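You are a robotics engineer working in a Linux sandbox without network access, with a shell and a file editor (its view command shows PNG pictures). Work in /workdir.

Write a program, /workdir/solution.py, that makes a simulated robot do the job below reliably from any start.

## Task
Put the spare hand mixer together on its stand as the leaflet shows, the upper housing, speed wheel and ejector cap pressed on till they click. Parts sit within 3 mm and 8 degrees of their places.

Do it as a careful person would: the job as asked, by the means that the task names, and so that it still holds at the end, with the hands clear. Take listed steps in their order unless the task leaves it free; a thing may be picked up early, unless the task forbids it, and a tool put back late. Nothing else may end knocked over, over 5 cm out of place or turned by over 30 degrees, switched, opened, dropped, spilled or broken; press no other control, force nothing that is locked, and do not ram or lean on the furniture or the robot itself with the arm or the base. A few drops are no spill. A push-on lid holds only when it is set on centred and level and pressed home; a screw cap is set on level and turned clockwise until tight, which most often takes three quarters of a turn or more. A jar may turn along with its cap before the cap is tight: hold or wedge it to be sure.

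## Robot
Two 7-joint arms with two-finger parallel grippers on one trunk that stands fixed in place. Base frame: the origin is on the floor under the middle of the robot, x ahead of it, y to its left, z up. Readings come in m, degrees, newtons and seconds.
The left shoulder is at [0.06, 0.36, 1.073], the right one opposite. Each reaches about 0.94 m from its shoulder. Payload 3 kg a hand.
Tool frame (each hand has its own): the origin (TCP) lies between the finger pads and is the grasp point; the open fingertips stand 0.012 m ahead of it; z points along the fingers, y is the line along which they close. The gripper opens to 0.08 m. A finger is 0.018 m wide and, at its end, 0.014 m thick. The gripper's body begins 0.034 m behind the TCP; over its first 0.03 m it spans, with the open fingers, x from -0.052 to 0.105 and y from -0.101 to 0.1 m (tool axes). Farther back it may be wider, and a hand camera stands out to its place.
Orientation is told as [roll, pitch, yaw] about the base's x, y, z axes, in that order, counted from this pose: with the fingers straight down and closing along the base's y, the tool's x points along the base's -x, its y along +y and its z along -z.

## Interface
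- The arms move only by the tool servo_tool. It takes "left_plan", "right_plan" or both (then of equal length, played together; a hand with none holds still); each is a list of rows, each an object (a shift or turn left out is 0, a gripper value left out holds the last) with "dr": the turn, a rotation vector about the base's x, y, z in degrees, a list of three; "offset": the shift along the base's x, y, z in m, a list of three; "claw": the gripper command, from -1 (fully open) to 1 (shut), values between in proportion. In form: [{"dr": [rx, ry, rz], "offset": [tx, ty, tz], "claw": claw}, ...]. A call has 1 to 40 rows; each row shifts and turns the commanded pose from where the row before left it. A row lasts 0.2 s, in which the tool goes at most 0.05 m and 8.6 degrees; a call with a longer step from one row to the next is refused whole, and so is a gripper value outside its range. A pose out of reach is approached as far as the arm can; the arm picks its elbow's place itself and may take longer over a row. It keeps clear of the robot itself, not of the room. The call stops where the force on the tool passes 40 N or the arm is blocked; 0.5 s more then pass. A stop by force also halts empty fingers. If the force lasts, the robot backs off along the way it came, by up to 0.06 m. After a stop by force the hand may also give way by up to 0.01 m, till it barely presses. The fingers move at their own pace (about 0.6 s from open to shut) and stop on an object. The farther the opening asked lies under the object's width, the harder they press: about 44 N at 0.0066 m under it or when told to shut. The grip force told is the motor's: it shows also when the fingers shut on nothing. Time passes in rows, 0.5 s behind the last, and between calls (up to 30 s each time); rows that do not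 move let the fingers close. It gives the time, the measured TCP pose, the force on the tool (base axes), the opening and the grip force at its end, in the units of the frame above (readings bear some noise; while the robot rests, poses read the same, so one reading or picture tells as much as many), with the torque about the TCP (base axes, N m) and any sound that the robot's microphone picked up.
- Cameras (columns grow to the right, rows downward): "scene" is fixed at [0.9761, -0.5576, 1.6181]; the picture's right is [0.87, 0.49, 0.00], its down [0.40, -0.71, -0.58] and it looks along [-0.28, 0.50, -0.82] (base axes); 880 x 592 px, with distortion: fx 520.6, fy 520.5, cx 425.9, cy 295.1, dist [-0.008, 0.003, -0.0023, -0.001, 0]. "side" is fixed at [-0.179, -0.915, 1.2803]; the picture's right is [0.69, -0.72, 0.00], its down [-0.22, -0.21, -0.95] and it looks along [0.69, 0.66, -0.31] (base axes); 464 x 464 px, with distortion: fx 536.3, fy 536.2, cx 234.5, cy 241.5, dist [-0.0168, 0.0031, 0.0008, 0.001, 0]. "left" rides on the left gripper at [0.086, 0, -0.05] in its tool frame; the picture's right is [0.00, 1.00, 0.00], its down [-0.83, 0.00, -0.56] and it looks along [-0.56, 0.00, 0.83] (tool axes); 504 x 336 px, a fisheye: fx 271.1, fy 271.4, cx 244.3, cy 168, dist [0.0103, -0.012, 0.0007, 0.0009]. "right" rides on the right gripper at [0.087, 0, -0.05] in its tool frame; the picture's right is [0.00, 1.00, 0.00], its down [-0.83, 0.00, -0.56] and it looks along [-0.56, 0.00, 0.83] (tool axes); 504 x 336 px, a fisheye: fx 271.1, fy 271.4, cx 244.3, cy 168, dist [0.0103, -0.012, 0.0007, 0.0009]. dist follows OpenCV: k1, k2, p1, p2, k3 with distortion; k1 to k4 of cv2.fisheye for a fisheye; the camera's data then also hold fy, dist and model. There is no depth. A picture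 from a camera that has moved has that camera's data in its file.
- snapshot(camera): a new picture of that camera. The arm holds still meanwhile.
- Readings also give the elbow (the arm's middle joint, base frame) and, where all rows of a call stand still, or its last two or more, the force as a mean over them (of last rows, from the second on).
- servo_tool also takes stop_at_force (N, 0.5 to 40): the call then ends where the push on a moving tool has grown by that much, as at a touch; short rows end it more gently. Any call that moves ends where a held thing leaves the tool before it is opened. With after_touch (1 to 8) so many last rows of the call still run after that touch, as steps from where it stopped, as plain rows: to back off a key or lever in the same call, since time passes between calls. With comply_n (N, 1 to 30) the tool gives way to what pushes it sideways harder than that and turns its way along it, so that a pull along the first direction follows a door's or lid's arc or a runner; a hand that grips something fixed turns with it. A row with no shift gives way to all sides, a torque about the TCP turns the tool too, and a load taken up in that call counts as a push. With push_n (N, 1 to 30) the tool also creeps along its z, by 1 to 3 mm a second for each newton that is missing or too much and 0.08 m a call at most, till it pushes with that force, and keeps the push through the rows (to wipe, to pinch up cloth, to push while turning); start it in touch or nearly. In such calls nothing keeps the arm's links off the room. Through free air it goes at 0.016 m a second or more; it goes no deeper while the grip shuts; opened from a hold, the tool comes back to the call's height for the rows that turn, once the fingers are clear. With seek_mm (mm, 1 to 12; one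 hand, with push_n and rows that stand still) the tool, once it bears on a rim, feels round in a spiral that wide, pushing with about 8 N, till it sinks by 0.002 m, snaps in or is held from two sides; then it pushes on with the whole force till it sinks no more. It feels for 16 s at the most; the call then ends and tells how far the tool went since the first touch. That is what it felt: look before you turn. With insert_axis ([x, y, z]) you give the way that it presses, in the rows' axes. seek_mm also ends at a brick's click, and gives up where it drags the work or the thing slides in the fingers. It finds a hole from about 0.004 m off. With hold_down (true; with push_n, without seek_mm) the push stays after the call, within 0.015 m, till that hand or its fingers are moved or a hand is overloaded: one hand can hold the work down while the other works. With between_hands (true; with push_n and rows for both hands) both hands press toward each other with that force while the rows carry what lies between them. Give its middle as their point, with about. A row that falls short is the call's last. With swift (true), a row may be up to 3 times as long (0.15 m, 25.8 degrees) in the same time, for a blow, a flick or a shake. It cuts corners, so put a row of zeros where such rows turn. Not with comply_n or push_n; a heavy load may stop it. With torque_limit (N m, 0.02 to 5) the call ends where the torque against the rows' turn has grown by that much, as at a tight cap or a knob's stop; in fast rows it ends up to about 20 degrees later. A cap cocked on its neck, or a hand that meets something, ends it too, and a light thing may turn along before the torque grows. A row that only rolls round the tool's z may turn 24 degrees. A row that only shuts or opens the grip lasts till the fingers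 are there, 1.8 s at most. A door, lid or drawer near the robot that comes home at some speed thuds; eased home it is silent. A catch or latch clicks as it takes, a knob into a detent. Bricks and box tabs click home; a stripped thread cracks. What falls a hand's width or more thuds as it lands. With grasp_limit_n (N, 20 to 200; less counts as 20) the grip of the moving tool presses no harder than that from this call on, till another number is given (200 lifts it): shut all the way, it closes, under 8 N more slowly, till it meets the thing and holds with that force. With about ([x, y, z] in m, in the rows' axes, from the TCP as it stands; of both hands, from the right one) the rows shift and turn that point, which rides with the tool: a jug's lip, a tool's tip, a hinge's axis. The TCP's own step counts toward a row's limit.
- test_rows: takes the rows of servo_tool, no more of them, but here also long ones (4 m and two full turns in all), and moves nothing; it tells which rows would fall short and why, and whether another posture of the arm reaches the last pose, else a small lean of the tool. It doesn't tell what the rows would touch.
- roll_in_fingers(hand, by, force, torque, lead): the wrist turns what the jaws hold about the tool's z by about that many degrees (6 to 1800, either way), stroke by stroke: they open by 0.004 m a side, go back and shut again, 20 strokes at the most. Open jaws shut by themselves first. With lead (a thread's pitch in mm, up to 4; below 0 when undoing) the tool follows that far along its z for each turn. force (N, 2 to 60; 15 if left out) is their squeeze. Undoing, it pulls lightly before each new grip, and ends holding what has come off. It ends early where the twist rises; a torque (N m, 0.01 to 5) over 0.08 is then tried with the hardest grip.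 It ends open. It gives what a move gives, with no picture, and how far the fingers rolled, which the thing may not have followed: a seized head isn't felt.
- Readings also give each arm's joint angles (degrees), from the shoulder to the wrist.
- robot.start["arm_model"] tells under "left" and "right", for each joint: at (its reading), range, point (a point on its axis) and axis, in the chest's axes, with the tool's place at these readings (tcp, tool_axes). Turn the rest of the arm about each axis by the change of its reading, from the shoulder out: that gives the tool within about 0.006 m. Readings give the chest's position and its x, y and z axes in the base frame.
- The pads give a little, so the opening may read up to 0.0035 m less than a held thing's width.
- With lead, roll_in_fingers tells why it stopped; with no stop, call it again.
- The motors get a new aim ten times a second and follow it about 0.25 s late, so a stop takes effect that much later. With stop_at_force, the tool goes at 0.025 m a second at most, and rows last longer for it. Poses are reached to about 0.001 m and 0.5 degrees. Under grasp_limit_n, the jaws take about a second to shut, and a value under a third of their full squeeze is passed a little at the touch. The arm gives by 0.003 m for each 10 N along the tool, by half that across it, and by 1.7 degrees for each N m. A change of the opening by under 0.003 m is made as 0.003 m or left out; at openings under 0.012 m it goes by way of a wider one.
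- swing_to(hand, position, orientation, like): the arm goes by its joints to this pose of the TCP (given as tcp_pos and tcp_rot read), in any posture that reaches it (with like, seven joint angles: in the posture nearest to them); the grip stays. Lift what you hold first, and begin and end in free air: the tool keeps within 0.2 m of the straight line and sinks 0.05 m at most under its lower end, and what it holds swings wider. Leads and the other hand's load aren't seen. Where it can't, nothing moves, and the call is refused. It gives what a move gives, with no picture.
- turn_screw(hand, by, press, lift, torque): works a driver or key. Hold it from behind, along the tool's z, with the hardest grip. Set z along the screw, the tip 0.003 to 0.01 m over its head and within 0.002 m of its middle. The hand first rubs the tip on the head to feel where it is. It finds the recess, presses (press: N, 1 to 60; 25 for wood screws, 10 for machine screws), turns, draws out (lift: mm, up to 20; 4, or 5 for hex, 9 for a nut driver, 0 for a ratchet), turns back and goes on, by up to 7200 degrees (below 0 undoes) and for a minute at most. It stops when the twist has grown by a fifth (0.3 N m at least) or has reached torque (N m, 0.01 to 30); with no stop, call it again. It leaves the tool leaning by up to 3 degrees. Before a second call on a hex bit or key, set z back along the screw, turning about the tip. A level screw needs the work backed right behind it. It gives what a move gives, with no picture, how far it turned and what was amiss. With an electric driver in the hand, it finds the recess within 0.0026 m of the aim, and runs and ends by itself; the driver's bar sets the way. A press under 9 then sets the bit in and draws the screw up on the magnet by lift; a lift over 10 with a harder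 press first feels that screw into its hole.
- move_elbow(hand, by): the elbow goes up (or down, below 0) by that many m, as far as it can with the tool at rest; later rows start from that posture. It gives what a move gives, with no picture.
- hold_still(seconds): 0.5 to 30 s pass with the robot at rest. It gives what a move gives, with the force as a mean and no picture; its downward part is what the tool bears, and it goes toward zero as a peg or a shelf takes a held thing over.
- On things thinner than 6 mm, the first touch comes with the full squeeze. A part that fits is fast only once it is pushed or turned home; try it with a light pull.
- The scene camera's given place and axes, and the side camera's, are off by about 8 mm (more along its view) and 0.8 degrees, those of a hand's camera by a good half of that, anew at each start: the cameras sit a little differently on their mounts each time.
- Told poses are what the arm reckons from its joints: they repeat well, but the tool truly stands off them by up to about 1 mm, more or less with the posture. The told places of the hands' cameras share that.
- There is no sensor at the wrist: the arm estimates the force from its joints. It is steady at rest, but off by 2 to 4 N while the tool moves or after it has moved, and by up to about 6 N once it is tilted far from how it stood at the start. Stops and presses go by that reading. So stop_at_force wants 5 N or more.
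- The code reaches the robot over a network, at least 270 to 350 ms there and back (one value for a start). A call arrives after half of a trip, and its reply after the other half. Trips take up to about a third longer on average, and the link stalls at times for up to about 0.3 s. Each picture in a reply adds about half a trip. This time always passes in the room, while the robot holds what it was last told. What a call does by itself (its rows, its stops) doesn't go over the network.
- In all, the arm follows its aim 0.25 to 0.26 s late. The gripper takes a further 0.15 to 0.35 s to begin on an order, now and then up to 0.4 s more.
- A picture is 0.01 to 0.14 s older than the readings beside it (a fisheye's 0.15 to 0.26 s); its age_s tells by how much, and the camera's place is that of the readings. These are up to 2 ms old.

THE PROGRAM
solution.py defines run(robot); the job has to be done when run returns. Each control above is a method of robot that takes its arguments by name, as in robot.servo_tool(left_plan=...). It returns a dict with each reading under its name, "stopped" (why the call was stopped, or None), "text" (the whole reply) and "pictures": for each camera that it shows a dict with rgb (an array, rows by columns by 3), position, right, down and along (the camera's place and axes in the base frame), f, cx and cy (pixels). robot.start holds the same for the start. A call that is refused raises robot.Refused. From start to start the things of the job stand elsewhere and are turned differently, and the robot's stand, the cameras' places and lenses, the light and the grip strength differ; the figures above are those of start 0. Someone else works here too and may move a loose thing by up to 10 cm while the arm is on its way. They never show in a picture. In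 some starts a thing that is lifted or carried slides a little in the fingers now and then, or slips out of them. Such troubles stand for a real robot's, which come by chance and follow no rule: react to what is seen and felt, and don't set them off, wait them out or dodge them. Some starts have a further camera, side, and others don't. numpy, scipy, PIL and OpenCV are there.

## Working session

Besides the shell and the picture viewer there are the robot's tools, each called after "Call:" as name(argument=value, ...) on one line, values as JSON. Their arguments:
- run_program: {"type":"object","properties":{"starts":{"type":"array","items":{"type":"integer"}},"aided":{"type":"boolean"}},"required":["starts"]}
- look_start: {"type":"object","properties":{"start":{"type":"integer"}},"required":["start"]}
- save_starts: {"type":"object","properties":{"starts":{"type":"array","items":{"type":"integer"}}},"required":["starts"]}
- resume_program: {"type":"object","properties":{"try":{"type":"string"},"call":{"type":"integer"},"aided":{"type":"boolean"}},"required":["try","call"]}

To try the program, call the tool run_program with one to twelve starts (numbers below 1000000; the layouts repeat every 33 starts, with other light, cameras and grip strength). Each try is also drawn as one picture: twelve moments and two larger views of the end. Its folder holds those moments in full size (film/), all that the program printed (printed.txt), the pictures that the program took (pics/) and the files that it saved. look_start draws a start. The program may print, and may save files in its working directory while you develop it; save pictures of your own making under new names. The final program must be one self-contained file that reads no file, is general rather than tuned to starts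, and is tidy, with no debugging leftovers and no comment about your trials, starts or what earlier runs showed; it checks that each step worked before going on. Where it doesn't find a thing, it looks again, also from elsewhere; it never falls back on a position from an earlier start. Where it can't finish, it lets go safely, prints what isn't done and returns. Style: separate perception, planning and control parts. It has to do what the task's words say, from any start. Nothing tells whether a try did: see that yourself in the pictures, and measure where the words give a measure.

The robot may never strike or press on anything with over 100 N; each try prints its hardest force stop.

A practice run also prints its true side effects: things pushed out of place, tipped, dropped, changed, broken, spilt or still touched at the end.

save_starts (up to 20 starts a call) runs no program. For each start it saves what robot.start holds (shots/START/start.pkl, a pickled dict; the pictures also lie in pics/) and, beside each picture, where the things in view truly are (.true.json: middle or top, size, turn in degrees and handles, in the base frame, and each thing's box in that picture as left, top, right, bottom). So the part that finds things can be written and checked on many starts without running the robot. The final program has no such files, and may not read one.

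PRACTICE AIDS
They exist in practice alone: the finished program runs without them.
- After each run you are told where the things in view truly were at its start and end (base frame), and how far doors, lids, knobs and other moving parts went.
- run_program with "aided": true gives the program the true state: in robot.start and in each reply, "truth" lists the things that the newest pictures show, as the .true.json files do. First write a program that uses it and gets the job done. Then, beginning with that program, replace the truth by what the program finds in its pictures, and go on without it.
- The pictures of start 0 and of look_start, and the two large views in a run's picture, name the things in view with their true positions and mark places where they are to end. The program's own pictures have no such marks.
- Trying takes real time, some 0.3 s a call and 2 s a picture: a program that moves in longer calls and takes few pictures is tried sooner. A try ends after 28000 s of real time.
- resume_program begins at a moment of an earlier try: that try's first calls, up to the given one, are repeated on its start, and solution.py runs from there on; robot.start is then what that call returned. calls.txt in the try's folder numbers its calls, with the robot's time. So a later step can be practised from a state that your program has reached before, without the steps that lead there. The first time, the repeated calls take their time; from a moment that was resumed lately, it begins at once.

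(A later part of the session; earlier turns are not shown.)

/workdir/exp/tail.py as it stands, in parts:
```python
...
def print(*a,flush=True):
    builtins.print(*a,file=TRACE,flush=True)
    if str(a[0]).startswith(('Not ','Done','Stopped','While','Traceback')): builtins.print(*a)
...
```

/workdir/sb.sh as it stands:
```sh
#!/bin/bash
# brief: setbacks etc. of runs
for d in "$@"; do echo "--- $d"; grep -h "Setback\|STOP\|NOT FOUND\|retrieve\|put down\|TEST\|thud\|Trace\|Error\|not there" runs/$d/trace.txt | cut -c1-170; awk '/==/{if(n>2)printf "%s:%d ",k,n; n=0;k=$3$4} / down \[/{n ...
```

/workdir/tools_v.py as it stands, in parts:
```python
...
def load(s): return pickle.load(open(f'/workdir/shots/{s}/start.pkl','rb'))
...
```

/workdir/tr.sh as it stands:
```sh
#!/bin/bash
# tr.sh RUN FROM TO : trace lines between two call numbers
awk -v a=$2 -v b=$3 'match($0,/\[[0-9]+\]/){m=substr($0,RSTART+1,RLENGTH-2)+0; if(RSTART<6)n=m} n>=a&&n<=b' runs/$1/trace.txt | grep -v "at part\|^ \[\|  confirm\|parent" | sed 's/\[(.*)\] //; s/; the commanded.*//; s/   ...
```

```bash
cd /workdir; for s in 337 353 354 355 356 357 358 359 360 361 362 363; do echo "--- $s: $(grep -c 'TEST DROP' runs/027_start$s/trace.txt) test drops, $(grep -c Setback runs/027_start$s/trace.txt) setbacks: $(grep 'TEST DROP' runs/027_start$s/trace.txt | awk '{printf "%s%s,", $3,$4}')"; done; ./sb.sh 027_start337 027_start355 027_start357
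```

```text
--- 337: 0 test drops, 1 setbacks: 
--- 353: 8 test drops, 14 setbacks: lowerhousing,wormwheel,brushholder,speedswitch,ejectoryoke,upperhousing,beatercall,beatercall,
--- 354: 5 test drops, 7 setbacks: wormwheel,brushholder,brushholder,speedswitch,ejectorspring,
--- 355: 4 test drops, 14 setbacks: motorcall,wormwheel,speedswitch,ejectorspring,
--- 356: 8 test drops, 9 setbacks: lowerhousing,motorcall,wormwheel,speedswitch,ejectoryoke,ejectorspring,beatercall,beatercall,
--- 357: 6 test drops, 14 setbacks: motorcall,ejectoryoke,upperhousing,speedwheel,beatercall,beatercall,
--- 358: 6 test drops, 9 setbacks: lowerhousing,brushholder,speedswitch,ejectoryoke,ejectorspring,beatercall,
--- 359: 4 test drops, 4 setbacks: speedswitch,ejectorcap,speedwheel,beatercall,
--- 360: 6 test drops, 8 setbacks: lowerhousing,speedswitch,ejectoryoke,ejectorspring,ejectorcap,beatercall,
--- 361: 6 test drops, 25 setbacks: wormwheel,brushholder,speedswitch,ejectoryoke,ejectorspring,beatercall,
--- 362: 2 test drops, 4 setbacks: lowerhousing,wormwheel,
--- 363: 6 test drops, 8 setbacks: motorcall,wormwheel,ejectoryoke,upperhousing,ejectorcap,beatercall,
--- 027_start337
[210] not there [0.0] err[62.6 -5.2 -0.2] yaw0 lean0/0
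Setback: the ejector cap is not where it was.
[216] retrieve [ 832.6 -296.2  748.8] [(0.0, 11), (0.0, 93), (0.0, 1), (0.0, 133), (0.0, 5)] 0.00 err[66.4 -8.3 -0.2] yaw0 lean0/0
[228] retrieve [ 770.6 -292.2  749. ] [(0.89, 2), (0.89, 2), (0.89, 2), (0.89, 2), (0.89, 2)] 0.89 err[ 0.1 -0.4 -0.2] yaw0 lean0/0
wormwheel:4 ejectorcap:3 beater693.90:4 
--- 027_start355
[31] not there [0.04, 0.09] err[ 31.4 -70.4  -0. ] yaw5 lean0/0
Setback: the motor is not where it was.
[37] retrieve [ 648.4 -104.4  758. ] [(0.62, 1), (0.62, 1), (0.62, 1), (0.62, 1), (0.62, 1)] 0.62 err[0.7 0.4 0. ] yaw0 lean0/0
    TEST DROP motor call 1 row 11 of 13
    [46] STOP (test) the held thing left the tool
Setback: the motor has slipped out.
[53] retrieve [764.4 -84.2 782. ] [(0.45, 11), (0.45, 1), (0.45, 5), (0.44, 3), (0.44, 1)] 0.45 err[0.3 0.9 2.4] yaw-1 lean11/0
Setback: no hand can take the motor where it is.
[59] retrieve [764.5 -84.8 782.1] [(0.48, 3), (0.48, 2), (0.48, 6), (0.47, 9), (0.47, 3)] 0.43 err[0.4 1.2 0.6] yaw-1 lean3/0
    TEST DROP worm wheel call 1 row 24 of 23
    [69] STOP (test) the held thing left the tool
Setback: the worm wheel has slipped out.
[78] retrieve [782.2 -38.2 787.9] [(0.63, 47), (0.63, 47), (0.63, 47), (0.62, 47), (0.61, 47)] 0.63 err[-1.   0.5  2.3] yaw0 lean47/48
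[88] put down 9.28 0.00 [645.  120.  739.5] 0.00 [-0.4  0.  -0.9]
[102] retrieve [646.1 118.7 763.3] [(0.63, 1), (0.63, 1), (0.62, 1), (0.62, 1), (0.62, 1)] 0.63 err[ 0.2 -0.3 -0.2] yaw0 lean0/0
    TEST DROP speed switch call 1 row 0 of 19
    [184] STOP (test) the held thing left the tool
Setback: the speed switch has slipped out.
[197] retrieve [ 653.  -434.7  752. ] [(0.55, 2), (0.55, 2), (0.55, 2), (0.55, 2), (0.55, 2)] 0.55 err[0.8 0.9 0.4] yaw-0 lean0/0
    TEST DROP ejector spring call 1 row 18 of 22
    [252] STOP (test) the held thing left the tool
Setback: the ejector spring has slipped out.
[260] retrieve [760.1 -39.8 814.4] [(0.41, 96), (0.4, 94), (0.39, 89), (0.38, 73), (0.37, 90)] 0.41 err[ 24.9 -25.   33.1] yaw0 lean84/0
[268] retrieve [ 952.7 -175.   746. ] [(0.46, 98), (0.46, 99), (0.46, 99), (0.46, 99), (0.46, 100)] 0.41 err[ 198.8 -157.2  -25.6] yaw0 lean90/0
[272] retrieve [ 913.7 -166.   746. ] [(0.43, 96), (0.42, 100), (0.42, 91), (0.42, 90), (0.41, 91)] 0.43 err[ 152.9 -139.5  -25.6] yaw0 lean90/0
Setback: no hand can take the ejector spring where it is.
[276] retrieve [ 912.9 -154.5  746.4] [(0.48, 135), (0.48, 135), (0.48, 141), (0.46, 131), (0.45, 94)] 0.42 err[ 154.8 -141.2  -24.2] yaw0 lean45/0
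Setback: no hand can take the ejector spring where it is.
[280] retrieve [ 914.8 -156.2  747.8] [(0.42, 118), (0.42, 117), (0.41, 95), (0.41, 90), (0.41, 122)] 0.32 err[ 154.4 -138.4  -25.7] yaw0 lean62/0
[290] retrieve [938.2 -52.  746. ] [(0.67, 66), (0.67, 116), (0.67, 116), (0.67, 116), (0.66, 65)] 0.59 err[178.  -24.7 -23.4] yaw0 lean66/0
Setback: no hand can take the ejector spring where it is.
[304] retrieve [ 914.2 -149.   746. ] [(0.46, 133), (0.46, 131), (0.44, 139), (0.44, 94), (0.43, 95)] 0.35 err[ 154.7 -141.6  -24.5] yaw0 lean47/0
[310] retrieve [938.2 -52.  746. ] [(0.68, 67), (0.67, 113), (0.67, 117), (0.66, 118), (0.66, 114)] 0.60 err[176.6 -34.5 -24.8] yaw0 lean67/0
Setback: no hand can take the ejector spring where it is.
[312] retrieve [936.6 -49.5 747.2] [(0.68, 68), (0.67, 69), (0.66, 71), (0.65, 73), (0.65, 68)] 0.53 err[177.5 -34.8 -25.9] yaw0 lean68/0
Setback: no hand can take the ejector spring where it is.
[314] retrieve [937.5 -49.8 746.1] [(0.66, 73), (0.66, 68), (0.65, 115), (0.64, 108), (0.64, 71)] 0.58 err[175.7 -43.2 -26.6] yaw0 lean73/0
Setback: no hand can take the ejector spring where it is.
[316] retrieve [935.7 -58.2 745.4] [(0.65, 73), (0.64, 75), (0.62, 115), (0.62, 70), (0.61, 75)] 0.50 err[175.8 -42.  -25.9] yaw0 lean73/0
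Setback: no hand can take the ejector spring where it is.
[318] retrieve [935.8 -57.  746.1] [(0.65, 71), (0.65, 69), (0.64, 71), (0.64, 73), (0.64, 72)] 0.58 err[174.1 -51.1 -26.2] yaw0 lean71/0
Setback: no hand can take the ejector spring where it is.
ejectoryoke:3 speedwheel:4 beater1266.40:3 
--- 027_start357
    TEST DROP motor call 1 row 10 of 15
    [36] STOP (test) the held thing left the tool
Setback: the motor has slipped out.
[43] retrieve [765.3 -84.4 782. ] [(0.45, 91), (0.44, 91), (0.44, 91), (0.44, 91), (0.42, 90)] 0.45 err[ 0.3  0.8 -1.1] yaw-1 lean91/92
[50] put down 32.53 0.00 [627.  166.6 762. ] 90.00 [ 0.3  0.  -1. ]
[64] retrieve [645.5 170.5 761.4] [(0.57, 89), (0.57, 89), (0.57, 89), (0.57, 89), (0.57, 89)] 0.57 err[ 0.4 -0.1 -0. ] yaw-0 lean90/90
[71] put down 16.98 0.00 [645.2 177.  746.7] 20.00 [-0.2 -0.4 -0.9]
[85] retrieve [646.  169.6 764.8] [(0.69, 1), (0.68, 0), (0.68, 0), (0.68, 0), (0.68, 0)] 0.69 err[0.4 0.3 0. ] yaw0 lean0/0
    TEST DROP ejector yoke call 0 row 1 of 3
    [210] STOP (test) the held thing left the tool
Setback: the ejector yoke has slipped out.
[223] retrieve [ 635.  -226.3  752. ] [(0.77, 2), (0.77, 2), (0.77, 1), (0.77, 1), (0.77, 2)] 0.77 err[0.4 0.3 0. ] yaw-0 lean0/0
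    TEST DROP upper housing call 0 row 1 of 3
    [318] STOP (test) the held thing left the tool
Setback: the upper housing has slipped out.
[331] retrieve [ 801.1 -396.4  785. ] [(0.7, 0), (0.7, 0), (0.7, 0), (0.7, 0), (0.7, 0)] 0.70 err[0.8 0.4 0.4] yaw-0 lean0/0
    TEST DROP speed wheel call 1 row 11 of 27
    [392] STOP (test) the held thing left the tool
    [392] heard: thud
Setback: the speed wheel has slipped out.
[406] retrieve [794.  -55.6 818. ] [(0.0, 98), (0.0, 73), (0.0, 33), (0.0, 9), (0.0, 37)] 0.00 err[-289.6  479.9   59.2] yaw0 lean53/90
[411] retrieve [806.  -55.6 803. ] [(0.0, 59), (0.0, 128), (0.0, 41), (0.0, 112), (0.0, 67)] 0.00 err[-268.1  477.4   39.2] yaw0 lean47/90
[417] retrieve [755.  -55.6 851. ] [(0.58, 87), (0.58, 86), (0.57, 77), (0.56, 89), (0.49, 89)] 0.58 err[-316.7  482.9   96.7] yaw0 lean90/90
Setback: no hand can take the speed wheel where it is.
[423] retrieve [763.  -67.2 888.3] [(0.08, 89), (0.08, 85), (0.08, 93), (0.07, 84), (0.07, 54)] 0.08 err[-328.4  465.4  150. ] yaw0 lean90/90
[429] retrieve [766.3 -52.1 846.7] [(0.31, 50), (0.28, 44), (0.28, 44), (0.28, 89), (0.27, 89)] 0.31 err[-323.6  479.1   95.9] yaw0 lean50/90
[441] retrieve [785.3  14.9 782. ] [(0.27, 30), (0.27, 31), (0.27, 9), (0.27, 8), (0.27, 31)] 0.27 err[-287.8  553.9   20.6] yaw0 lean30/90
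[444] retrieve [941.3  92.9 743. ] [(0.3, 137), (0.28, 139), (0.27, 96), (0.27, 96), (0.27, 139)] 0.26 err[-141.2  639.5   -5.5] yaw0 lean137/90
[448] retrieve [887.3  86.9 743. ] [(0.13, 96), (0.08, 98), (0.08, 97), (0.08, 97), (0.08, 97)] 0.13 err[-205.8  629.9    7.4] yaw0 lean96/90
[461] retrieve [767. -62. 839.] [(0.32, 41), (0.3, 116), (0.28, 100), (0.28, 39), (0.27, 27)] 0.32 err[-319.5  479.1   94.4] yaw0 lean41/90
[467] retrieve [ 773. -137.  830.] [(0.09, 64), (0.07, 64), (0.07, 64), (0.06, 64), (0.05, 58)] 0.09 err[-291.2  409.4   81.5] yaw0 lean64/90
[473] retrieve [ 836. -149.  746.] [(0.4, 113), (0.37, 114), (0.35, 105), (0.33, 113), (0.33, 67)] 0.40 err[-275.6  358.3   22. ] yaw0 lean113/90
Setback: no hand can take the speed wheel where it is.
[480] retrieve [ 807.4 -176.7  772. ] [(0.2, 98), (0.19, 101), (0.15, 55), (0.13, 69), (0.13, 105)] 0.20 err[-288.9  329.8   33. ] yaw0 lean98/90
[492] retrieve [766.4 -67.7 884. ] [(0.1, 95), (0.1, 96), (0.1, 92), (0.1, 99), (0.09, 93)] 0.10 err[-316.2  470.1  134.4] yaw0 lean95/90
[498] retrieve [ 712.4 -109.7  749. ] [(0.15, 87), (0.15, 86), (0.15, 88), (0.14, 88), (0.14, 91)] 0.15 err[-368.7  423.5   11.1] yaw0 lean90/90
[504] retrieve [ 712.4 -127.7  749. ] [(0.18, 87), (0.16, 87), (0.16, 86), (0.15, 85), (0.13, 88)] 0.18 err[-367.5  424.6    4.8] yaw0 lean87/90
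[514] retrieve [782.2 -52.  830. ] [(0.33, 48), (0.3, 44), (0.29, 30), (0.28, 48), (0.27, 48)] 0.29 err[-320.2  479.6   95.4] yaw0 lean48/90
[520] retrieve [ 785.2 -100.   854. ] [(0.38, 76), (0.38, 76), (0.37, 73), (0.36, 81), (0.36, 83)] 0.38 err[-317.2  444.    96.7] yaw0 lean90/90
Setback: no hand can take the speed wheel where it is.
[526] retrieve [763.  -67.2 888.3] [(0.1, 87), (0.09, 91), (0.09, 91), (0.09, 93), (0.08, 87)] 0.10 err[-325.8  461.3  149.9] yaw0 lean90/90
[532] retrieve [765.8 -91.  846.7] [(0.51, 69), (0.49, 58), (0.48, 79), (0.47, 108), (0.46, 87)] 0.45 err[-315.4  446.4   96.7] yaw0 lean69/90
Setback: no hand can take the speed wheel where it is.
[538] retrieve [763.  -67.2 888.3] [(0.09, 85), (0.09, 85), (0.09, 85), (0.09, 93), (0.09, 86)] 0.09 err[-328.4  465.7  150. ] yaw0 lean90/90
[544] retrieve [767.6 -88.6 846.7] [(0.51, 82), (0.5, 72), (0.49, 86), (0.48, 82), (0.47, 79)] 0.39 err[-316.3  442.1   96.7] yaw0 lean90/90
Setback: no hand can take the speed wheel where it is.
[550] retrieve [766.7 -92.9 846.7] [(0.51, 64), (0.49, 63), (0.49, 89), (0.49, 65), (0.48, 87)] 0.51 err[-316.3  436.    97.5] yaw0 lean64/90
Setback: no hand can take the speed wheel where it is.
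[556] retrieve [766.7 -99.  847.5] [(0.52, 66), (0.51, 66), (0.51, 48), (0.49, 60), (0.49, 72)] 0.52 err[-317.5  428.6   97.8] yaw0 lean66/90
[559] not there [0.0] err[-317.5  428.6   97.8] yaw0 lean66/90
Setback: the speed wheel is not where it was.
[565] retrieve [ 765.5 -106.4  847.8] [(0.62, 65), (0.61, 64), (0.59, 65), (0.58, 64), (0.57, 61)] 0.54 err[-320.   436.9   97.4] yaw0 lean65/90
Setback: no hand can take the speed wheel where it is.
    TEST DROP beater call 1 row 29 of 34
    [575] STOP (test) the held thing left the tool
    [575] heard: thud
Setback: the beater has slipped out.
[588] retrieve [755.   47.7 758. ] [(0.6, 82), (0.6, 82), (0.57, 81), (0.55, 82), (0.53, 85)] 0.60 err[ 1.7  0.1 -0.4] yaw-1 lean82/82
[645] put down 32.27 0.00 [577.5 189.  742.8] 82.00 [ 0.7 -0.2 -0.7]
[659] retrieve [645.8 170.9 753.1] [(0.65, 82), (0.65, 82), (0.65, 82), (0.57, 82), (0.57, 82)] 0.65 err[ 1.5 -0.2 -0.4] yaw15 lean82/82
    TEST DROP beater call 5 row 5 of 7
    [669] STOP (test) the held thing left the tool
    [669] heard: thud
Setback: the beater has slipped out.
[682] retrieve [812.   90.2 755. ] [(0.5, 82), (0.5, 82), (0.5, 84), (0.49, 82), (0.49, 83)] 0.50 err[ 1.4 -1.7 -0.4] yaw18 lean82/82
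ejectoryoke:14 ejectorcap:4 beater2131.40:5 
```

```bash
cd /workdir && ./sb.sh 027_start353 027_start361 | sed 's/\[(0.*)\] //' | cut -c1-140
```

```text
--- 027_start353
    TEST DROP lower housing call 1 row 5 of 22
    [21] STOP (test) the held thing left the tool
    [21] heard: thud
Setback: the lower housing has slipped out.
[34] retrieve [713.  193.2 779. ] 0.58 err[ 1.1 -0.7 -0.1] yaw-0 lean0/0
    [80] STOP stopped in row 10 (left hand): the held thing left the tool; the commanded pose is now the measured one
Setback: the worm wheel has slipped out.
[93] retrieve [803.9  69.7 752. ] 0.56 err[0.6 0.2 0.1] yaw0 lean115/115
[101] put down 25.05 0.00 [679.3 161.2 745.6] 59.00 [-0.4 -0.7 -0.6]
[113] retrieve [670.7 145.3 756.7] 0.24 err[-17.7 -51.9  -0.1] yaw0 lean49/47
[125] retrieve [743.  314.3 746. ] 0.21 err[-19.3 -55.   -0.1] yaw0 lean49/47
    [130] heard: thud, thud
[138] retrieve [770. -68. 788.] 0.02 err[ -70.6 -319.8    8.4] yaw0 lean36/0
[145] retrieve [812. -89. 752.] 0.00 err[ -32.6 -355.3   -9.3] yaw0 lean117/0
[163] retrieve [776.2 -71.  779. ] 0.01 err[ -69.1 -316.9   37.2] yaw0 lean23/0
[169] retrieve [788.2 -89.  746. ] 0.01 err[ -67.  -338.6    1.3] yaw0 lean137/0
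[175] retrieve [ 743.2 -149.   833. ] 0.02 err[ -57.9 -381.4   32.4] yaw0 lean15/0
[196] retrieve [ 680. -352.  785.] 0.02 err[-138.3 -612.    -8.8] yaw0 lean53/0
[202] retrieve [ 734. -277.  776.] 0.02 err[ -93.1 -529.5   -0.7] yaw0 lean45/0
[208] retrieve [ 680. -355.  749.] 0.02 err[-144.3 -608.8    0.4] yaw0 lean49/0
[218] retrieve [ 734.2 -259.   764. ] 0.01 err[ -86.5 -527.3  -10.2] yaw0 lean24/0
[224] retrieve [ 740.2 -286.   794. ] 0.02 err[ -91.9 -529.3  -13.1] yaw0 lean49/0
[230] retrieve [ 779.2 -112.   785. ] 0.01 err[ -64.8 -372.4    9.8] yaw0 lean139/0
[242] retrieve [ 680. -350.  773.] 0.02 err[-138.5 -611.7   -9.3] yaw0 lean62/0
[248] retrieve [ 689. -341.  803.] 0.02 err[-139.8 -611.3   -1.9] yaw0 lean16/0
    TEST DROP worm wheel call 1 row 13 of 20
    [263] STOP (test) the held thing left the tool
Setback: the worm wheel has slipped out.
[278] retrieve [769.  109.3 752. ] 0.57 err[ 0.7 -0.4  0.1] yaw0 lean115/115
[287] put down 18.56 0.00 [655.7 136.9 742.7] 49.00 [ 0.4  0.3 -0.9]
    [288] STOP stopped in row 12 (left hand): the held thing left the tool; the commanded pose is now the measured one
Setback: the worm wheel has slipped out.
[301] retrieve [767.   96.8 752. ] 0.56 err[ 0.1 -0.3  0.1] yaw0 lean115/115
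[308] put down 20.28 0.00 [653.8 135.7 745.4] 59.00 [ 0.4  0.2 -0.9]
[320] retrieve [670.7 145.1 757.1] 0.61 err[-0.  -0.4 -0.1] yaw0 lean49/48
    TEST DROP brush holder call 1 row 13 of 18
    [346] STOP (test) the held thing left the tool
Setback: the brush holder has slipped out.
[353] retrieve [ 783.6 -124.2  781.9] 0.71 err[-0.6  0.4  1.3] yaw1 lean41/42
[361] put down 13.61 0.00 [645. 145. 740.] 0.00 [ 0.8  0.  -0.6]
[375] retrieve [644.9 144.7 759.3] 0.84 err[-0.1 -0.5  0. ] yaw-0 lean0/0
[421] put down 11.59 0.00 [ 645. -530.  740.] 0.00 [ 0.  0. -1.]
    TEST DROP speed switch call 1 row 8 of 17
    [422] STOP (test) the held thing left the tool
Setback: the speed switch has slipped out.
[435] retrieve [ 689. -491.  752.] 0.66 err[ 0.6 -0.6  0.4] yaw1 lean0/0
    TEST DROP ejector yoke call 1 row 12 of 38
    [460] STOP (test) the held thing left the tool
    [460] heard: thud
Setback: the ejector yoke has slipped out.
[473] retrieve [ 647.  -169.7  755. ] 0.63 err[0.7 0.3 0. ] yaw-23 lean90/90
[480] put down 32.10 0.00 [ 608.  -180.   749.1] 90.00 [ 0. -0. -1.]
    [481] STOP stopped in row 21 (right hand): the held thing left the tool; the commanded pose is now the measured one
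Setback: the ejector yoke has slipped out.
[494] retrieve [ 626.  -175.6  752. ] 0.66 err[0.3 0.2 0. ] yaw53 lean90/90
[501] put down 31.91 0.00 [ 608.  -179.9  749.2] 90.00 [ 0.1 -0.  -1. ]
[513] retrieve [ 620.2 -179.5  749.1] 0.67 err[ 0.8 -0.1  0. ] yaw42 lean90/90
[520] put down 12.90 0.00 [ 620.  -184.9  743.7] 24.00 [-0.   0.5 -0.8]
[533] retrieve [ 620.3 -179.8  755. ] 0.70 err[0.5 0.1 0. ] yaw-0 lean0/0
[593] retrieve [764.8 -40.7 810. ] 0.64 err[ 0.3 -0.5  1.4] yaw0 lean21/20
[599] retrieve [770.9 -36.4 812.5] 0.71 err[-0.6  0.2  0.8] yaw0 lean19/20
[607] put down 106.44 0.00 [645.  143.3 743.9] 8.00 [ 0.   0.3 -1. ]
[621] retrieve [645.8 144.5 756.9] 0.70 err[ 0.  -0.9  0. ] yaw0 lean0/0
Setback: the fingers met something over the ejector yoke.
[634] retrieve [646.2 144.5 752. ] 0.61 err[0.1 0.2 0. ] yaw0 lean0/0
Setback: the fingers met something over the ejector yoke.
    TEST DROP upper housing call 0 row 2 of 3
    [653] STOP (test) the held thing left the tool
Setback: the upper housing has slipped out.
[666] retrieve [ 829.2 -413.4  785. ] 0.78 err[ 0.6 -0.1  0.4] yaw0 lean0/0
    [741] STOP stopped in row 17 (left hand): the held thing left the tool; the commanded pose is now the measured one
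Setback: the beater has slipped out.
[755] retrieve [656.2 -36.6 884. ] 0.28 err[  70.8 -220.8   22.4] yaw-40 lean73/82
[762] retrieve [629.2 167.4 755. ] 0.54 err[ 0.2 -0.3 -0.4] yaw-16 lean82/82
    TEST DROP beater call 5 row 2 of 4
    [789] STOP (test) the held thing left the tool
Setback: the beater has slipped in the fingers.
[790] put down 25.84 0.00 [584.2 180.1 747.8] 82.00 [ 0. -0. -1.]
[813] retrieve [647.  155.4 758. ] 0.62 err[ 0.5 -0.1  1.4] yaw-2 lean77/77
    TEST DROP beater call 5 row 0 of 1
    [875] STOP (test) the held thing left the tool
Setback: the beater has slipped in the fingers.
[876] put down 25.70 0.00 [584.6 180.6 747.8] 82.00 [ 0.1 -0.1 -1. ]
[900] retrieve [647.  158.1 758. ] 0.56 err[ 0.6 -0.4  1.7] yaw24 lean77/77
ejectorspring:4 speedwheel:3 
--- 027_start361
    [19] STOP stopped in row 11 (right hand): the held thing left the tool; the commanded pose is now the measured one
Setback: the lower housing has slipped out.
[32] retrieve [689.  -41.9 785. ] 0.51 err[ 0.5 -0.8 -1.6] yaw-0 lean25/25
    TEST DROP worm wheel call 1 row 8 of 17
    [76] STOP (test) the held thing left the tool
Setback: the worm wheel has slipped out.
[89] retrieve [741.1  41.4 755. ] 0.62 err[-0.1  0.8  0.1] yaw0 lean115/115
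[98] put down 23.65 0.00 [678.3 159.2 742.6] 49.00 [-0.4 -0.7 -0.6]
[110] retrieve [670.1 145.7 756.8] 0.70 err[ 0.4  1.  -0.1] yaw0 lean49/47
    [149] STOP stopped in row 7 (left hand): the held thing left the tool; the commanded pose is now the measured one
Setback: the worm wheel has slipped out.
[163] retrieve [847.7 178.1 761. ] 0.72 err[-0.   0.3 -0.6] yaw0 lean49/47
[172] put down 19.97 0.00 [630.8 161.7 742.7] 49.00 [ 0.4  0.3 -0.9]
[184] retrieve [645.9 170.3 757.5] 0.62 err[ 0.2  0.5 -0.1] yaw0 lean49/48
    TEST DROP brush holder call 1 row 6 of 13
    [237] STOP (test) the held thing left the tool
Setback: the brush holder has slipped out.
[250] retrieve [ 713.  -217.9  785. ] 0.73 err[ 0.2 -0.5 -0. ] yaw1 lean0/0
    TEST DROP speed switch call 1 row 17 of 21
    [278] STOP (test) the held thing left the tool
Setback: the speed switch has slipped out.
[285] retrieve [ 763.  -162.6  783.3] 0.50 err[-0.1 -0.5 -0. ] yaw51 lean90/90
[294] put down 36.68 0.00 [ 664.4 -455.   746. ] 90.00 [-0.1  0.  -1. ]
[306] retrieve [ 646.1 -455.6  745. ] 0.63 err[-0.6  0.5  0. ] yaw-15 lean90/90
[314] put down 14.50 1.20 [ 644.1 -481.6  741.8] 5.33 [ 0.4  0.7 -0.5]
[333] retrieve [ 641.  -478.6  752. ] 0.63 err[0.1 0.2 0.4] yaw-1 lean0/0
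    TEST DROP ejector yoke call 1 row 19 of 39
    [360] STOP (test) the held thing left the tool
Setback: the ejector yoke has slipped out.
[373] retrieve [ 650.  -211.6  752. ] 0.76 err[ 0.3 -0.8  0. ] yaw-0 lean0/0
    TEST DROP ejector spring call 1 row 21 of 20
    [400] STOP (test) the held thing left the tool
Setback: the ejector spring has slipped out.
[408] retrieve [760.7 -41.3 814.3] 0.34 err[14.9 17.8 29.7] yaw0 lean74/62
[417] retrieve [929.9  61.9 746. ] 0.47 err[186.1 142.3 -30.5] yaw0 lean45/62
Setback: no hand can take the ejector spring where it is.
[419] retrieve [940.1  82.3 754.5] 0.47 err[187.2 127.3 -30.5] yaw0 lean42/62
Setback: no hand can take the ejector spring where it is.
[421] retrieve [941.2  67.3 754.5] 0.67 err[211.5 150.5 -36.6] yaw0 lean79/62
Setback: no hand can take the ejector spring where it is.
[442] retrieve [914.2 228.  761. ] 0.33 err[160.8 275.1 -40. ] yaw0 lean81/62
[448] retrieve [797.2 153.  749. ] 0.25 err[ 36.3 216.1 -37. ] yaw0 lean90/62
[455] retrieve [794.2 171.  752. ] 0.29 err[ 42.1 249.4 -31.1] yaw0 lean90/62
[467] retrieve [800. 106. 746.] 0.27 err[ 55.8 155.7 -29.7] yaw0 lean58/62
[473] retrieve [803.  79. 746.] 0.28 err[ 58.7 131.3 -29.9] yaw0 lean58/62
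[477] retrieve [854.  55. 746.] 0.25 err[101.7 121.7 -41. ] yaw0 lean90/62
[496] retrieve [785. 264. 743.] 0.37 err[ 38.8 322.2 -39.4] yaw0 lean78/62
[503] retrieve [797. 153. 743.] 0.28 err[ 37.3 208.7 -37.1] yaw0 lean89/62
[509] retrieve [791. 195. 743.] 0.29 err[ 32.9 242.9 -37.3] yaw0 lean90/62
[522] retrieve [773. -49. 827.] 0.45 err[17.5 21.5 31. ] yaw0 lean45/62
Setback: the ejector spring does not show clearly.
[536] retrieve [761.  -41.4 814.3] 0.41 err[16.1 21.8 29.8] yaw0 lean40/62
[542] retrieve [768.8 -42.6 816. ] 0.38 err[17.3 21.8 29.7] yaw0 lean42/62
[551] retrieve [919.8  60.4 746. ] 0.48 err[187.3 121.3 -30.1] yaw0 lean44/62
Setback: no hand can take the ejector spring where it is.
[553] retrieve [941.3  61.3 754.9] 0.35 err[189.6 124.6 -31. ] yaw0 lean48/62
[573] retrieve [857.  55. 746.] 0.27 err[109.3 122.  -41.4] yaw0 lean88/62
[577] retrieve [812.  52. 746.] 0.40 err[ 51.9 118.6 -31.1] yaw0 lean90/62
[584] retrieve [797. 130. 743.] 0.27 err[ 50.6 186.3 -24.8] yaw0 lean81/62
[595] retrieve [914.2 228.  761. ] 0.32 err[167.9 292.3 -31.1] yaw0 lean90/62
[599] retrieve [923.2 183.  749. ] 0.54 err[175.2 229.3 -31.1] yaw0 lean90/62
Setback: no hand can take the ejector spring where it is.
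[601] retrieve [929.2 169.3 753.9] 0.49 err[174.5 231.7 -31.1] yaw0 lean90/62
Setback: no hand can take the ejector spring where it is.
[603] retrieve [928.5 171.7 753.9] 0.42 err[175.1 231.4 -31.1] yaw0 lean90/62
[610] retrieve [917.5  61.7 746. ] 0.28 err[189.2 129.5 -31.1] yaw0 lean90/62
[614] retrieve [887.5  58.7 749. ] 0.31 err[129.6 124.9 -41. ] yaw0 lean90/62
[630] retrieve [923.2 177.  749. ] 0.53 err[176.7 224.6 -32.6] yaw0 lean57/62
Setback: no hand can take the ejector spring where it is.
    [642] STOP stopped in row 10 (right hand): the held thing left the tool; the commanded pose is now the measured one
    [642] heard: thud
Setback: the upper housing has slipped out.
[655] retrieve [ 806.7 -376.2  785. ] 0.75 err[ 0.4 -0.4  0.4] yaw-0 lean0/0
    TEST DROP beater call 1 row 27 of 38
    [762] STOP (test) the held thing left the tool
    [762] heard: thud
Setback: the beater has slipped out.
[773] retrieve [863.   53.1 755. ] 0.58 err[ 0.6 -0.4 -0.9] yaw18 lean83/83
Setback: no hand can take the beater where it is.
[777] retrieve [856.6  55.6 756.1] 0.50 err[ 1.  -0.3 -1.2] yaw0 lean83/83
Setback: no hand can take the beater where it is.
[781] retrieve [857.   55.7 755.8] 0.45 err[ 0.4 -0.3 -0.4] yaw-0 lean83/83
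Setback: no hand can take the beater where it is.
[785] retrieve [856.4  55.7 756.6] 0.39 err[ 0.5 -0.4 -1. ] yaw18 lean83/83
[793] retrieve [911.4  59.7 758. ] 0.37 err[-0.2 -0.7  1.2] yaw0 lean86/83
[799] retrieve [719.4  53.7 884. ] 0.32 err[-69.5  -1.1  54.6] yaw1 lean161/83
[806] retrieve [ 971.2 -143.   785. ] 0.45 err[204.6 -26.6 -73.4] yaw-2 lean82/0
Setback: no hand can take the beater where it is.
[808] retrieve [ 996.6 -234.6  757.6] 0.43 err[174.6 -18.1 -36.8] yaw35 lean133/0
Setback: the fingers shut to 0.0 mm on the beater, not 6.0 mm.
[817] retrieve [ 964.7 -229.9  794.1] 0.43 err[211.1 -45.2 -73.4] yaw-5 lean82/0
Setback: no hand can take the beater where it is.
[819] retrieve [1003.1 -253.2  757.6] 0.42 err[204.3 -43.8 -65.5] yaw35 lean93/0
[827] retrieve [1001.2 -187.   758. ] 0.43 err[171.    6.6 -34.4] yaw31 lean134/0
Setback: no hand can take the beater where it is.
[829] retrieve [ 963.  -201.4  796.6] 0.45 err[207.5 -25.2 -78.4] yaw5 lean82/0
Setback: no hand can take the beater where it is.
wormwheel:3 wormwheel:3 
```

```bash
cd /workdir && ./tr.sh 027_start353 93 131 170; ./tr.sh 027_start353 599 640 200; cat > w1.py <<'E'
import pickle,sys
def log(run):
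    f=open(f'runs/{run}/log.pkl','rb')
    while True:
        try: yield pickle.load(f)
        except EOFError: return
if __name__=='__main__':
  run,a,b,name=sys.argv[1],int(sys.argv[2]),int(sys.argv[3]),sys.argv[4]
  for n,(f,k,r) in enumerate(log(run)):
    if n>b: break
    if n>=a:
        ts=[t for t in r.get('truth') or [] if name in t['name']]
        if ts: print(n,f,r.get('clock'),[([round(1000*v) for v in t['centre']],t.get('tilt'),t['yaw']) for t in ts])
E
python w1.py 027_start353 93 140 worm | cut -c1-150
```

```text
[93] retrieve [803.9 69.7 752. ] 0.56 err[0.6 0.2 0.1] yaw0 lean115/115
[93] plan left 47.16 (28.8, 4.445600000000001, 'move', 15.0) [ 0.2 -0.1 -1. ] [[-0.9 0. 0.4]
[95] pre [0.62] err[ 0.7 0.2 -0.1] yaw0 lean115/115 [-0.2 0.2 0. 0.2 -0.2 0.9]
[99] gripped 27.40 28.80 [0.2 0. 0.1 0. 0.2 0. ]
[100] taken 0.54 [-0. -0. -0.2 -0.2 0.2 -0.1] err[-0. 0.1 -0.2] yaw0 lean116/115
[101] == worm wheel 343.70
[101] put down 25.05 0.00 [679.3 161.2 745.6] 59.00 [-0.4 -0.7 -0.6]
[103] in hand 0.74 [-0.1 0. -0.3 0. -0.4 -0.1] err[-0.4 -0.1 -1. ] yaw0 lean58/58
[104] touched 0.09
[113] retrieve [670.7 145.3 756.7] 0.24 err[-17.7 -51.9 -0.1] yaw0 lean49/47
[119] traces [670.7 145.3] [[743. 314.3 746. ]]
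[125] retrieve [743. 314.3 746. ] 0.21 err[-19.3 -55. -0.1] yaw0 lean49/47
 [130] heard: thud, thud
[131] traces [673.8 45. ] [[770. -68. 788.]
[599] retrieve [770.9 -36.4 812.5] 0.71 err[-0.6 0.2 0.8] yaw0 lean19/20
[599] plan right 32.66 (18, 3.46, 'move', 15.0) [ 0. 0. -1.] [[ 0. 0.4 -0.9]
[601] pre [0.75] err[-0. -0.6 1.4] yaw0 lean21/20 [-0.1 -0.1 -0. -0.1 0.1 0.7]
[605] gripped 17.30 18 [ 0.1 0. -0.5 -0. -0.2 0. ]
[606] taken 0.20 [ 2. -0. -0.1 0.5 -0.8 0.2] err[-0. -0.6 1.4] yaw-0 lean21/20
[607] == ejector yoke 2249.50
[607] put down 106.44 0.00 [645. 143.3 743.9] 8.00 [ 0. 0.3 -1. ]
[609] in hand 0.18 [ 0. -0.1 0. -0. 0.3 0.1] err[ 0.4 -0.2 2. ] yaw-0 lean8/6
[610] touched -0.07
[621] retrieve [645.8 144.5 756.9] 0.70 err[ 0. -0.9 0. ] yaw0 lean0/0
[621] plan left 26.44 (6.9, 1.44, 'move', 15.0) [ 0. 0. -1.] [[ 0. 0. -1.]
[623] pre [0.76] err[ 0.2 -0.5 0. ] yaw0 lean0/0 [ 0.1 0.4 0. 0. 0. -0.1]
Setback: the fingers met something over the ejector yoke.
[628] == ejector yoke 2327.30
[634] retrieve [646.2 144.5 752. ] 0.61 err[0.1 0.2 0. ] yaw0 lean0/0
[634] plan right 26.58 (6.9, 1.44, 'move', 15.0) [ 0.1 0. -1. ] [[-0.1 0. -1. ]
[638] pre [0.83] err[-2.1 2. 0. ] yaw0 lean0/0 [-2.2 1.9 0. 0. -0. -0.1]
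93 snapshot None [([820, 255, 770], 0, -89.0), ([801, 66, 752], 115, 126.0)]
94 servo_tool 332.9 [([820, 255, 770], 0, -89.0), ([801, 66, 752], 115, 126.0)]
95 snapshot None [([820, 255, 770], 0, -89.0), ([801, 66, 752], 115, 126.0)]
96 servo_tool 335.3 [([820, 255, 770], 0, -89.0), ([801, 66, 752], 115, 126.0)]
97 servo_tool 336.7 [([820, 255, 770], 0, -89.0), ([801, 66, 752], 115, 126.0)]
98 servo_tool 339.0 [([820, 255, 770], 0, -89.0), ([801, 66, 752], 115, 126.0)]
99 servo_tool 340.9 [([820, 255, 770], 0, -89.0), ([802, 66, 752], 115, 126.0)]
100 snapshot None [([820, 255, 770], 0, -89.0), ([802, 66, 752], 115, 126.0)]
101 servo_tool 343.7 [([820, 255, 770], 0, -89.0), ([802, 66, 777], 115, 126.0)]
102 servo_tool 350.0 [([820, 255, 770], 0, -89.0), ([671, 145, 788], 58, 162.0)]
103 snapshot None [([820, 255, 770], 0, -89.0), ([671, 145, 788], 58, 162.0)]
104 servo_tool 355.3 [([820, 255, 770], 0, -89.0), ([671, 145, 757], 58, 162.0)]
105 servo_tool 356.4 [([820, 255, 770], 0, -89.0), ([671, 145, 757], 58, 162.0)]
106 servo_tool 357.8 [([820, 255, 770], 0, -89.0), ([677, 150, 757], 47, 165.0)]
107 servo_tool 360.0 [([820, 255, 770], 0, -89.0), ([680, 158, 757], 47, 165.0)]
108 servo_tool 366.0 [([820, 255, 770], 0, -89.0), ([688, 180, 757], 47, 165.0)]
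109 snapshot None [([820, 255, 770], 0, -89.0), ([688, 181, 757], 47, 165.0)]
110 servo_tool 372.0 [([820, 255, 770], 0, -89.0), ([696, 202, 757], 47, 165.0)]
111 snapshot None [([820, 255, 770], 0, -89.0), ([696, 203, 757], 47, 165.0)]
112 servo_tool 380.0 [([820, 255, 770], 0, -89.0), ([706, 230, 757], 47, 165.0)]
113 snapshot None [([820, 255, 770], 0, -89.0), ([706, 232, 757], 47, 165.0)]
114 servo_tool 398.2 [([820, 255, 770], 0, -89.0), ([730, 296, 757], 47, 165.0)]
115 snapshot None [([820, 255, 770], 0, -89.0), ([730, 297, 757], 47, 165.0)]
116 servo_tool 404.4 [([820, 255, 770], 0, -89.0), ([738, 319, 757], 47, 165.0)]
117 snapshot None [([820, 255, 770], 0, -89.0), ([738, 320, 757], 47, 165.0)]
118 servo_tool 412.4 [([820, 255, 770], 0, -89.0), ([749, 347, 757], 47, 165.0)]
119 snapshot None [([820, 255, 770], 0, -89.0), ([749, 349, 757], 47, 165.0)]
120 servo_tool 419.9 [([820, 255, 770], 0, -89.0), ([758, 375, 757], 47, 165.0)]
121 snapshot None [([820, 255, 770], 0, -89.0), ([759, 376, 757], 47, 165.0)]
122 servo_tool 426.1 [([820, 255, 770], 0, -89.0), ([767, 397, 757], 47, 165.0)]
123 snapshot None [([820, 255, 770], 0, -89.0), ([767, 398, 757], 47, 165.0)]
124 servo_tool 434.9 [([820, 255, 770], 0, -89.0), ([778, 429, 757], 47, 165.0)]
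125 snapshot None [([820, 255, 770], 0, -89.0), ([778, 430, 757], 47, 165.0)]
126 servo_tool 452.3 [([820, 255, 770], 0, -89.0), ([801, 492, 757], 47, 165.0)]
127 snapshot None [([820, 255, 770], 0, -89.0), ([801, 493, 757], 47, 165.0)]
128 servo_tool 458.5 [([820, 255, 770], 0, -89.0), ([809, 514, 757], 47, 165.0)]
129 snapshot None [([820, 255, 770], 0, -89.0), ([809, 515, 757], 47, 165.0)]
130 servo_tool 466.5 [([820, 255, 770], 0, -89.0), ([540, 624, 18], 134, 53.0)]
131 snapshot None [([820, 255, 770], 0, -89.0), ([538, 661, 17], 48, -77.0)]
132 servo_tool 475.0 [([820, 255, 770], 0, -89.0), ([511, 669, 17], 47, -84.0)]
133 servo_tool 483.4 [([820, 255, 770], 0, -89.0), ([481, 649, 17], 47, -84.0)]
134 snapshot None [([820, 255, 770], 0, -89.0), ([480, 648, 17], 47, -84.0)]
135 servo_tool 489.5 [([820, 255, 770], 0, -89.0), ([460, 635, 17], 47, -84.0)]
136 snapshot None [([820, 255, 770], 0, -89.0), ([459, 634, 17], 47, -84.0)]
137 servo_tool 498.3 [([820, 255, 770], 0, -89.0), ([429, 614, 17], 47, -84.0)]
138 snapshot None [([820, 255, 770], 0, -89.0), ([428, 613, 17], 47, -84.0)]
139 servo_tool 519.6 [([820, 255, 770], 0, -89.0), ([355, 564, 17], 47, -84.0)]
140 snapshot None [([820, 255, 770], 0, -89.0), ([354, 563, 17], 47, -84.0)]
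```

```bash
cd /workdir && cat > w2.py <<'E'
from w1 import log
import glob,os,sys,numpy as np
for d in sorted(glob.glob('runs/02[3-7]*')):
    run=os.path.basename(d)
    if not os.path.exists(d+'/log.pkl'): continue
    tr={};clock=0
    try:
      for n,(f,k,r) in enumerate(log(run)):
        clock=r.get('clock') or clock
        if f!='servo_tool': continue
        cnt={}
        tc=[1000*np.array(r[h+'_tcp_pos']) for h in('left','right')]
        for t in r.get('truth') or []:
            c=1000*np.array(t['centre'])
            if (t.get('tilt') or 0)>20 and 700<c[2]<775 and min(np.linalg.norm(c-x) for x in tc)>40:
                tr.setdefault((t['name'],round(t['tilt']/6)),[]).append((n,clock,c,t['tilt']))
    except Exception as e: print(run,e);continue
    for (name,_),L in tr.items():
        segs=[[L[0]]]
        for a,b in zip(L,L[1:]):
            if b[0]-a[0]>12 : segs.append([])
            segs[-1].append(b)
        for s in segs:
            if len(s)>2 and s[-1][1]-s[0][1]>8:
                v=np.median([np.linalg.norm(b[2]-a[2])/max(b[1]-a[1],.1) for a,b in zip(s,s[1:])])
                if 'worm' in name or v>0.05: print(run,name,s[0][0],s[0][3],'%.0fs v=%.2f'%(s[-1][1]-s[0][1],v))
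E
timeout 550 python w2.py
```

```text
024_start201 spare beater 23 85 510s v=81.47
024_start204 worm wheel 102 47 60s v=0.00
024_start208 worm wheel 56 115 67s v=0.00
024_start208 worm wheel 85 47 50s v=0.00
025_start331 worm wheel 103 47 66s v=0.00
026_start201 spare beater 74 82 2160s v=30.84
027_start353 worm wheel 80 115 64s v=0.00
027_start353 worm wheel 263 115 166s v=0.00
027_start353 worm wheel 107 47 98s v=3.85
027_start353 worm wheel 314 48 33s v=0.00
027_start361 worm wheel 76 115 80s v=0.00
027_start361 worm wheel 104 47 51s v=0.00
027_start361 worm wheel 149 47 73s v=0.00
027_start361 worm wheel 178 48 40s v=0.00
```

```bash
cd /workdir && ./tr.sh 027_start353 533 600 140 | grep -v "^ \[" | head -50; grep -A1 "^\[62[3-9]\]\|^\[63[89]\]\|^\[64[0-3]\]" runs/027_start353/trace.txt | grep "at part" ; cat cs.py | head -60
```

```text
[533] retrieve [ 620.3 -179.8 755. ] 0.70 err[0.5 0.1 0. ] yaw-0 lean0/0
[533] plan right 0.20 (18, 0.128, 'seat', 15.0) [-0.1 -0. -1. ] [[-0. -0.1 -1. ]
[535] pre [0.88] err[ 1.3 -0.1 0. ] yaw-0 lean0/0 [ 0.7 -0.2 0. 0. -0. 0. ]
[538] gripped 16.90 18 [-0.3 -0. 0.3 -0. -0.1 0. ]
[539] taken 0.77 [0.5 0.1 0. 0. 0.4 0.1] err[0.7 0.5 0. ] yaw0 lean0/0
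[543] in hand 0.62 [-0.1 -0.1 0. -0. -0.1 0. ] err[-0.5 -0.2 -0.4] yaw-0 lean0/0
[549] down [0. 0.] 0.04 [-0.2 -0.4 0. -0.4 -0.1 0.3] [-2.2, 2.2, 1.1]
[553] == ejector spring 2067.40
[553] plan left 3.08 (13, 0.45, 'seat', 15.0) [ 0.3 0. -1. ] [[ 0.3 0. -1. ]
[557] pre [0.65] err[ 0.6 -0.7 -0.1] yaw0 lean0/0 [ 0.5 -0.2 -0. -0. -0. 0. ]
[560] gripped 12.20 13 [ 0.8 0. 0.5 0. -0.1 -0. ]
[563] in hand 0.63 [-0.1 0.1 1. 0. -0.2 0. ] err[ 0.6 -1. -0.2] yaw0 lean0/0
[569] down [0. 0.] 9.67 [ 1.4 -0.2 9.6 0.1 -0.2 0. ] [1.5, 0.0, 2.2]
[572] down [-0.5 0. ] 9.44 [ 0.3 0. 9.4 -0.3 -0.2 0.1] [1.3, -0.2, 1.0]
[576] down [0. 1.5] 9.08 [ 1.3 2. 9. -0.1 -0.3 0.1] [1.0, -0.5, 2.0]
[580] down [-1. 1.5] 8.34 [ 0.3 0.6 8.3 0. -0.4 -0.2] [0.6, 0.2, 0.6]
[584] == upper housing 2137.80
[587] == ejector yoke 2154.90
[593] retrieve [764.8 -40.7 810. ] 0.64 err[ 0.3 -0.5 1.4] yaw0 lean21/20
[599] retrieve [770.9 -36.4 812.5] 0.71 err[-0.6 0.2 0.8] yaw0 lean19/20
[599] plan right 32.66 (18, 3.46, 'move', 15.0) [ 0. 0. -1.] [[ 0. 0.4 -0.9]
[627] at part 13.20 [ 0.3  0.2 13.2  0.3  0.2 -0.1]
[642] at part 14.07 [-1.9  0.7 14.  -0.1 -0.3 -0. ]
"""offline perception cases"""
from dev import *
import replay,os,functools
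K={k.name:k for k in list(globals().values()) if isinstance(k,Kind)}
@functools.lru_cache(1)
def getlog(run): return replay.log(run)
def cases(run):
    f=open(f'runs/{run}/cases.pkl','rb');C=[]
    while True:
        try: c=pickle.load(f);c['run']=run;C.append(c)
        except Exception: return C
def runs(pat=''): return [r for r in sorted(os.listdir('runs')) if pat in r and os.path.exists(f'runs/{r}/cases.pkl')]
def kindname(c):
    a=c['args'][0];return c['st']['bodies'][a[1]][0] if a[0]=='body' else a[1]
def setup(c):
    st=c['st'];bench=Bench();bench.level=st['level']
    B=[Body(K[n],p) for n,p,*_ in st['bodies']]
    for b,(n,p,ca,h,s) in zip(B,st['bodies']): b.carrier=B[ca] if isinstance(ca,int) else ca;b.height=h;b.strayed=s
    bench.bodies=B;bench.missing=[Body(K[n],p) for n,p in st['missing']];V=[]
    for n,(told,pose,tint) in zip(c['n'],c['cams']):
        h,r,rd=pickle.load(open(f"runs/{c['run']}/shots/{n}.pkl",'rb'))
        cam=Camera(r['pictures'][h],h);cam.told,cam.pose,cam.table_tint=told,pose,tint
        v=View(r['pictures'][h],cam,rd_tools(rd),1000*rd[h+'_gripper_width']);v.truth=r.get('truth') or [];v.rgb=r['pictures'][h]['rgb'];v.n=n;V.append(v)
    A=[B[a[1]] if a[0]=='body' else Body(K[a[1]],a[2]) if a[0]=='loose' else K[a[1]] if a[0]=='kind' else a[1] for a in c['args']]
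    return bench,V,A
def err(b,V):
    T=V[-1].tools;c=b.centre(T);ts=[t for v in V for t in v.truth if KIND.get(t['name']) is b.kind]
    if not ts: return np.full(3,np.nan),np.nan
    t=min(ts,key=lambda t:np.linalg.norm(1000*np.array(t['centre'])-c));return c-1000*np.array(t['centre']),t.get('tilt',0)
def crop(v,c,r,k):
    p=v.project(np.array([c],float))[0];R=int(r*v.scale(np.array(c,float)))
    x,y=p.round().astype(int);im=np.pad(v.rgb,((300,300),(300,300),(0,0)))[y+300-R:y+300+R,x+300-R:x+300+R]
    im=cv2.resize(bright(im,.8),(k,k),interpolation=cv2.INTER_CUBIC);return np.ascontiguousarray(im[::-1,::-1])
def split(run):
    if os.path.exists(f'runs/{run}/shots'): return
    os.makedirs(f'runs/{run}/shots');rd=None
    for n,(name,k,r) in enumerate(replay.log(run)):
        if 'left_tcp_pos' in r: rd={a:b for a,b in r.items() if a.startswith(('left_','right_'))}
        if name=='snapshot': pickle.dump((k['camera'],dict(pictures={k['camera']:r['pictures'][k['camera']]},truth=r.get('truth')),rd),open(f'runs/{run}/shots/{n}.pkl','wb'))
def select(f=None,kind=None,by=None,pat=''):
    out=[]
    for run in runs(pat):
        split(run);out+=[c for c in cases(run) if (not f or c['f']==f) and (not kind or kindname(c) in kind) and (not by or c['by'] in by) and 0 not in c['n'] and c['n']]
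    return out
def tag(c): return f"{c['run'][1:3]}_{c['run'][9:]}:{c['n'][-1]}"
```

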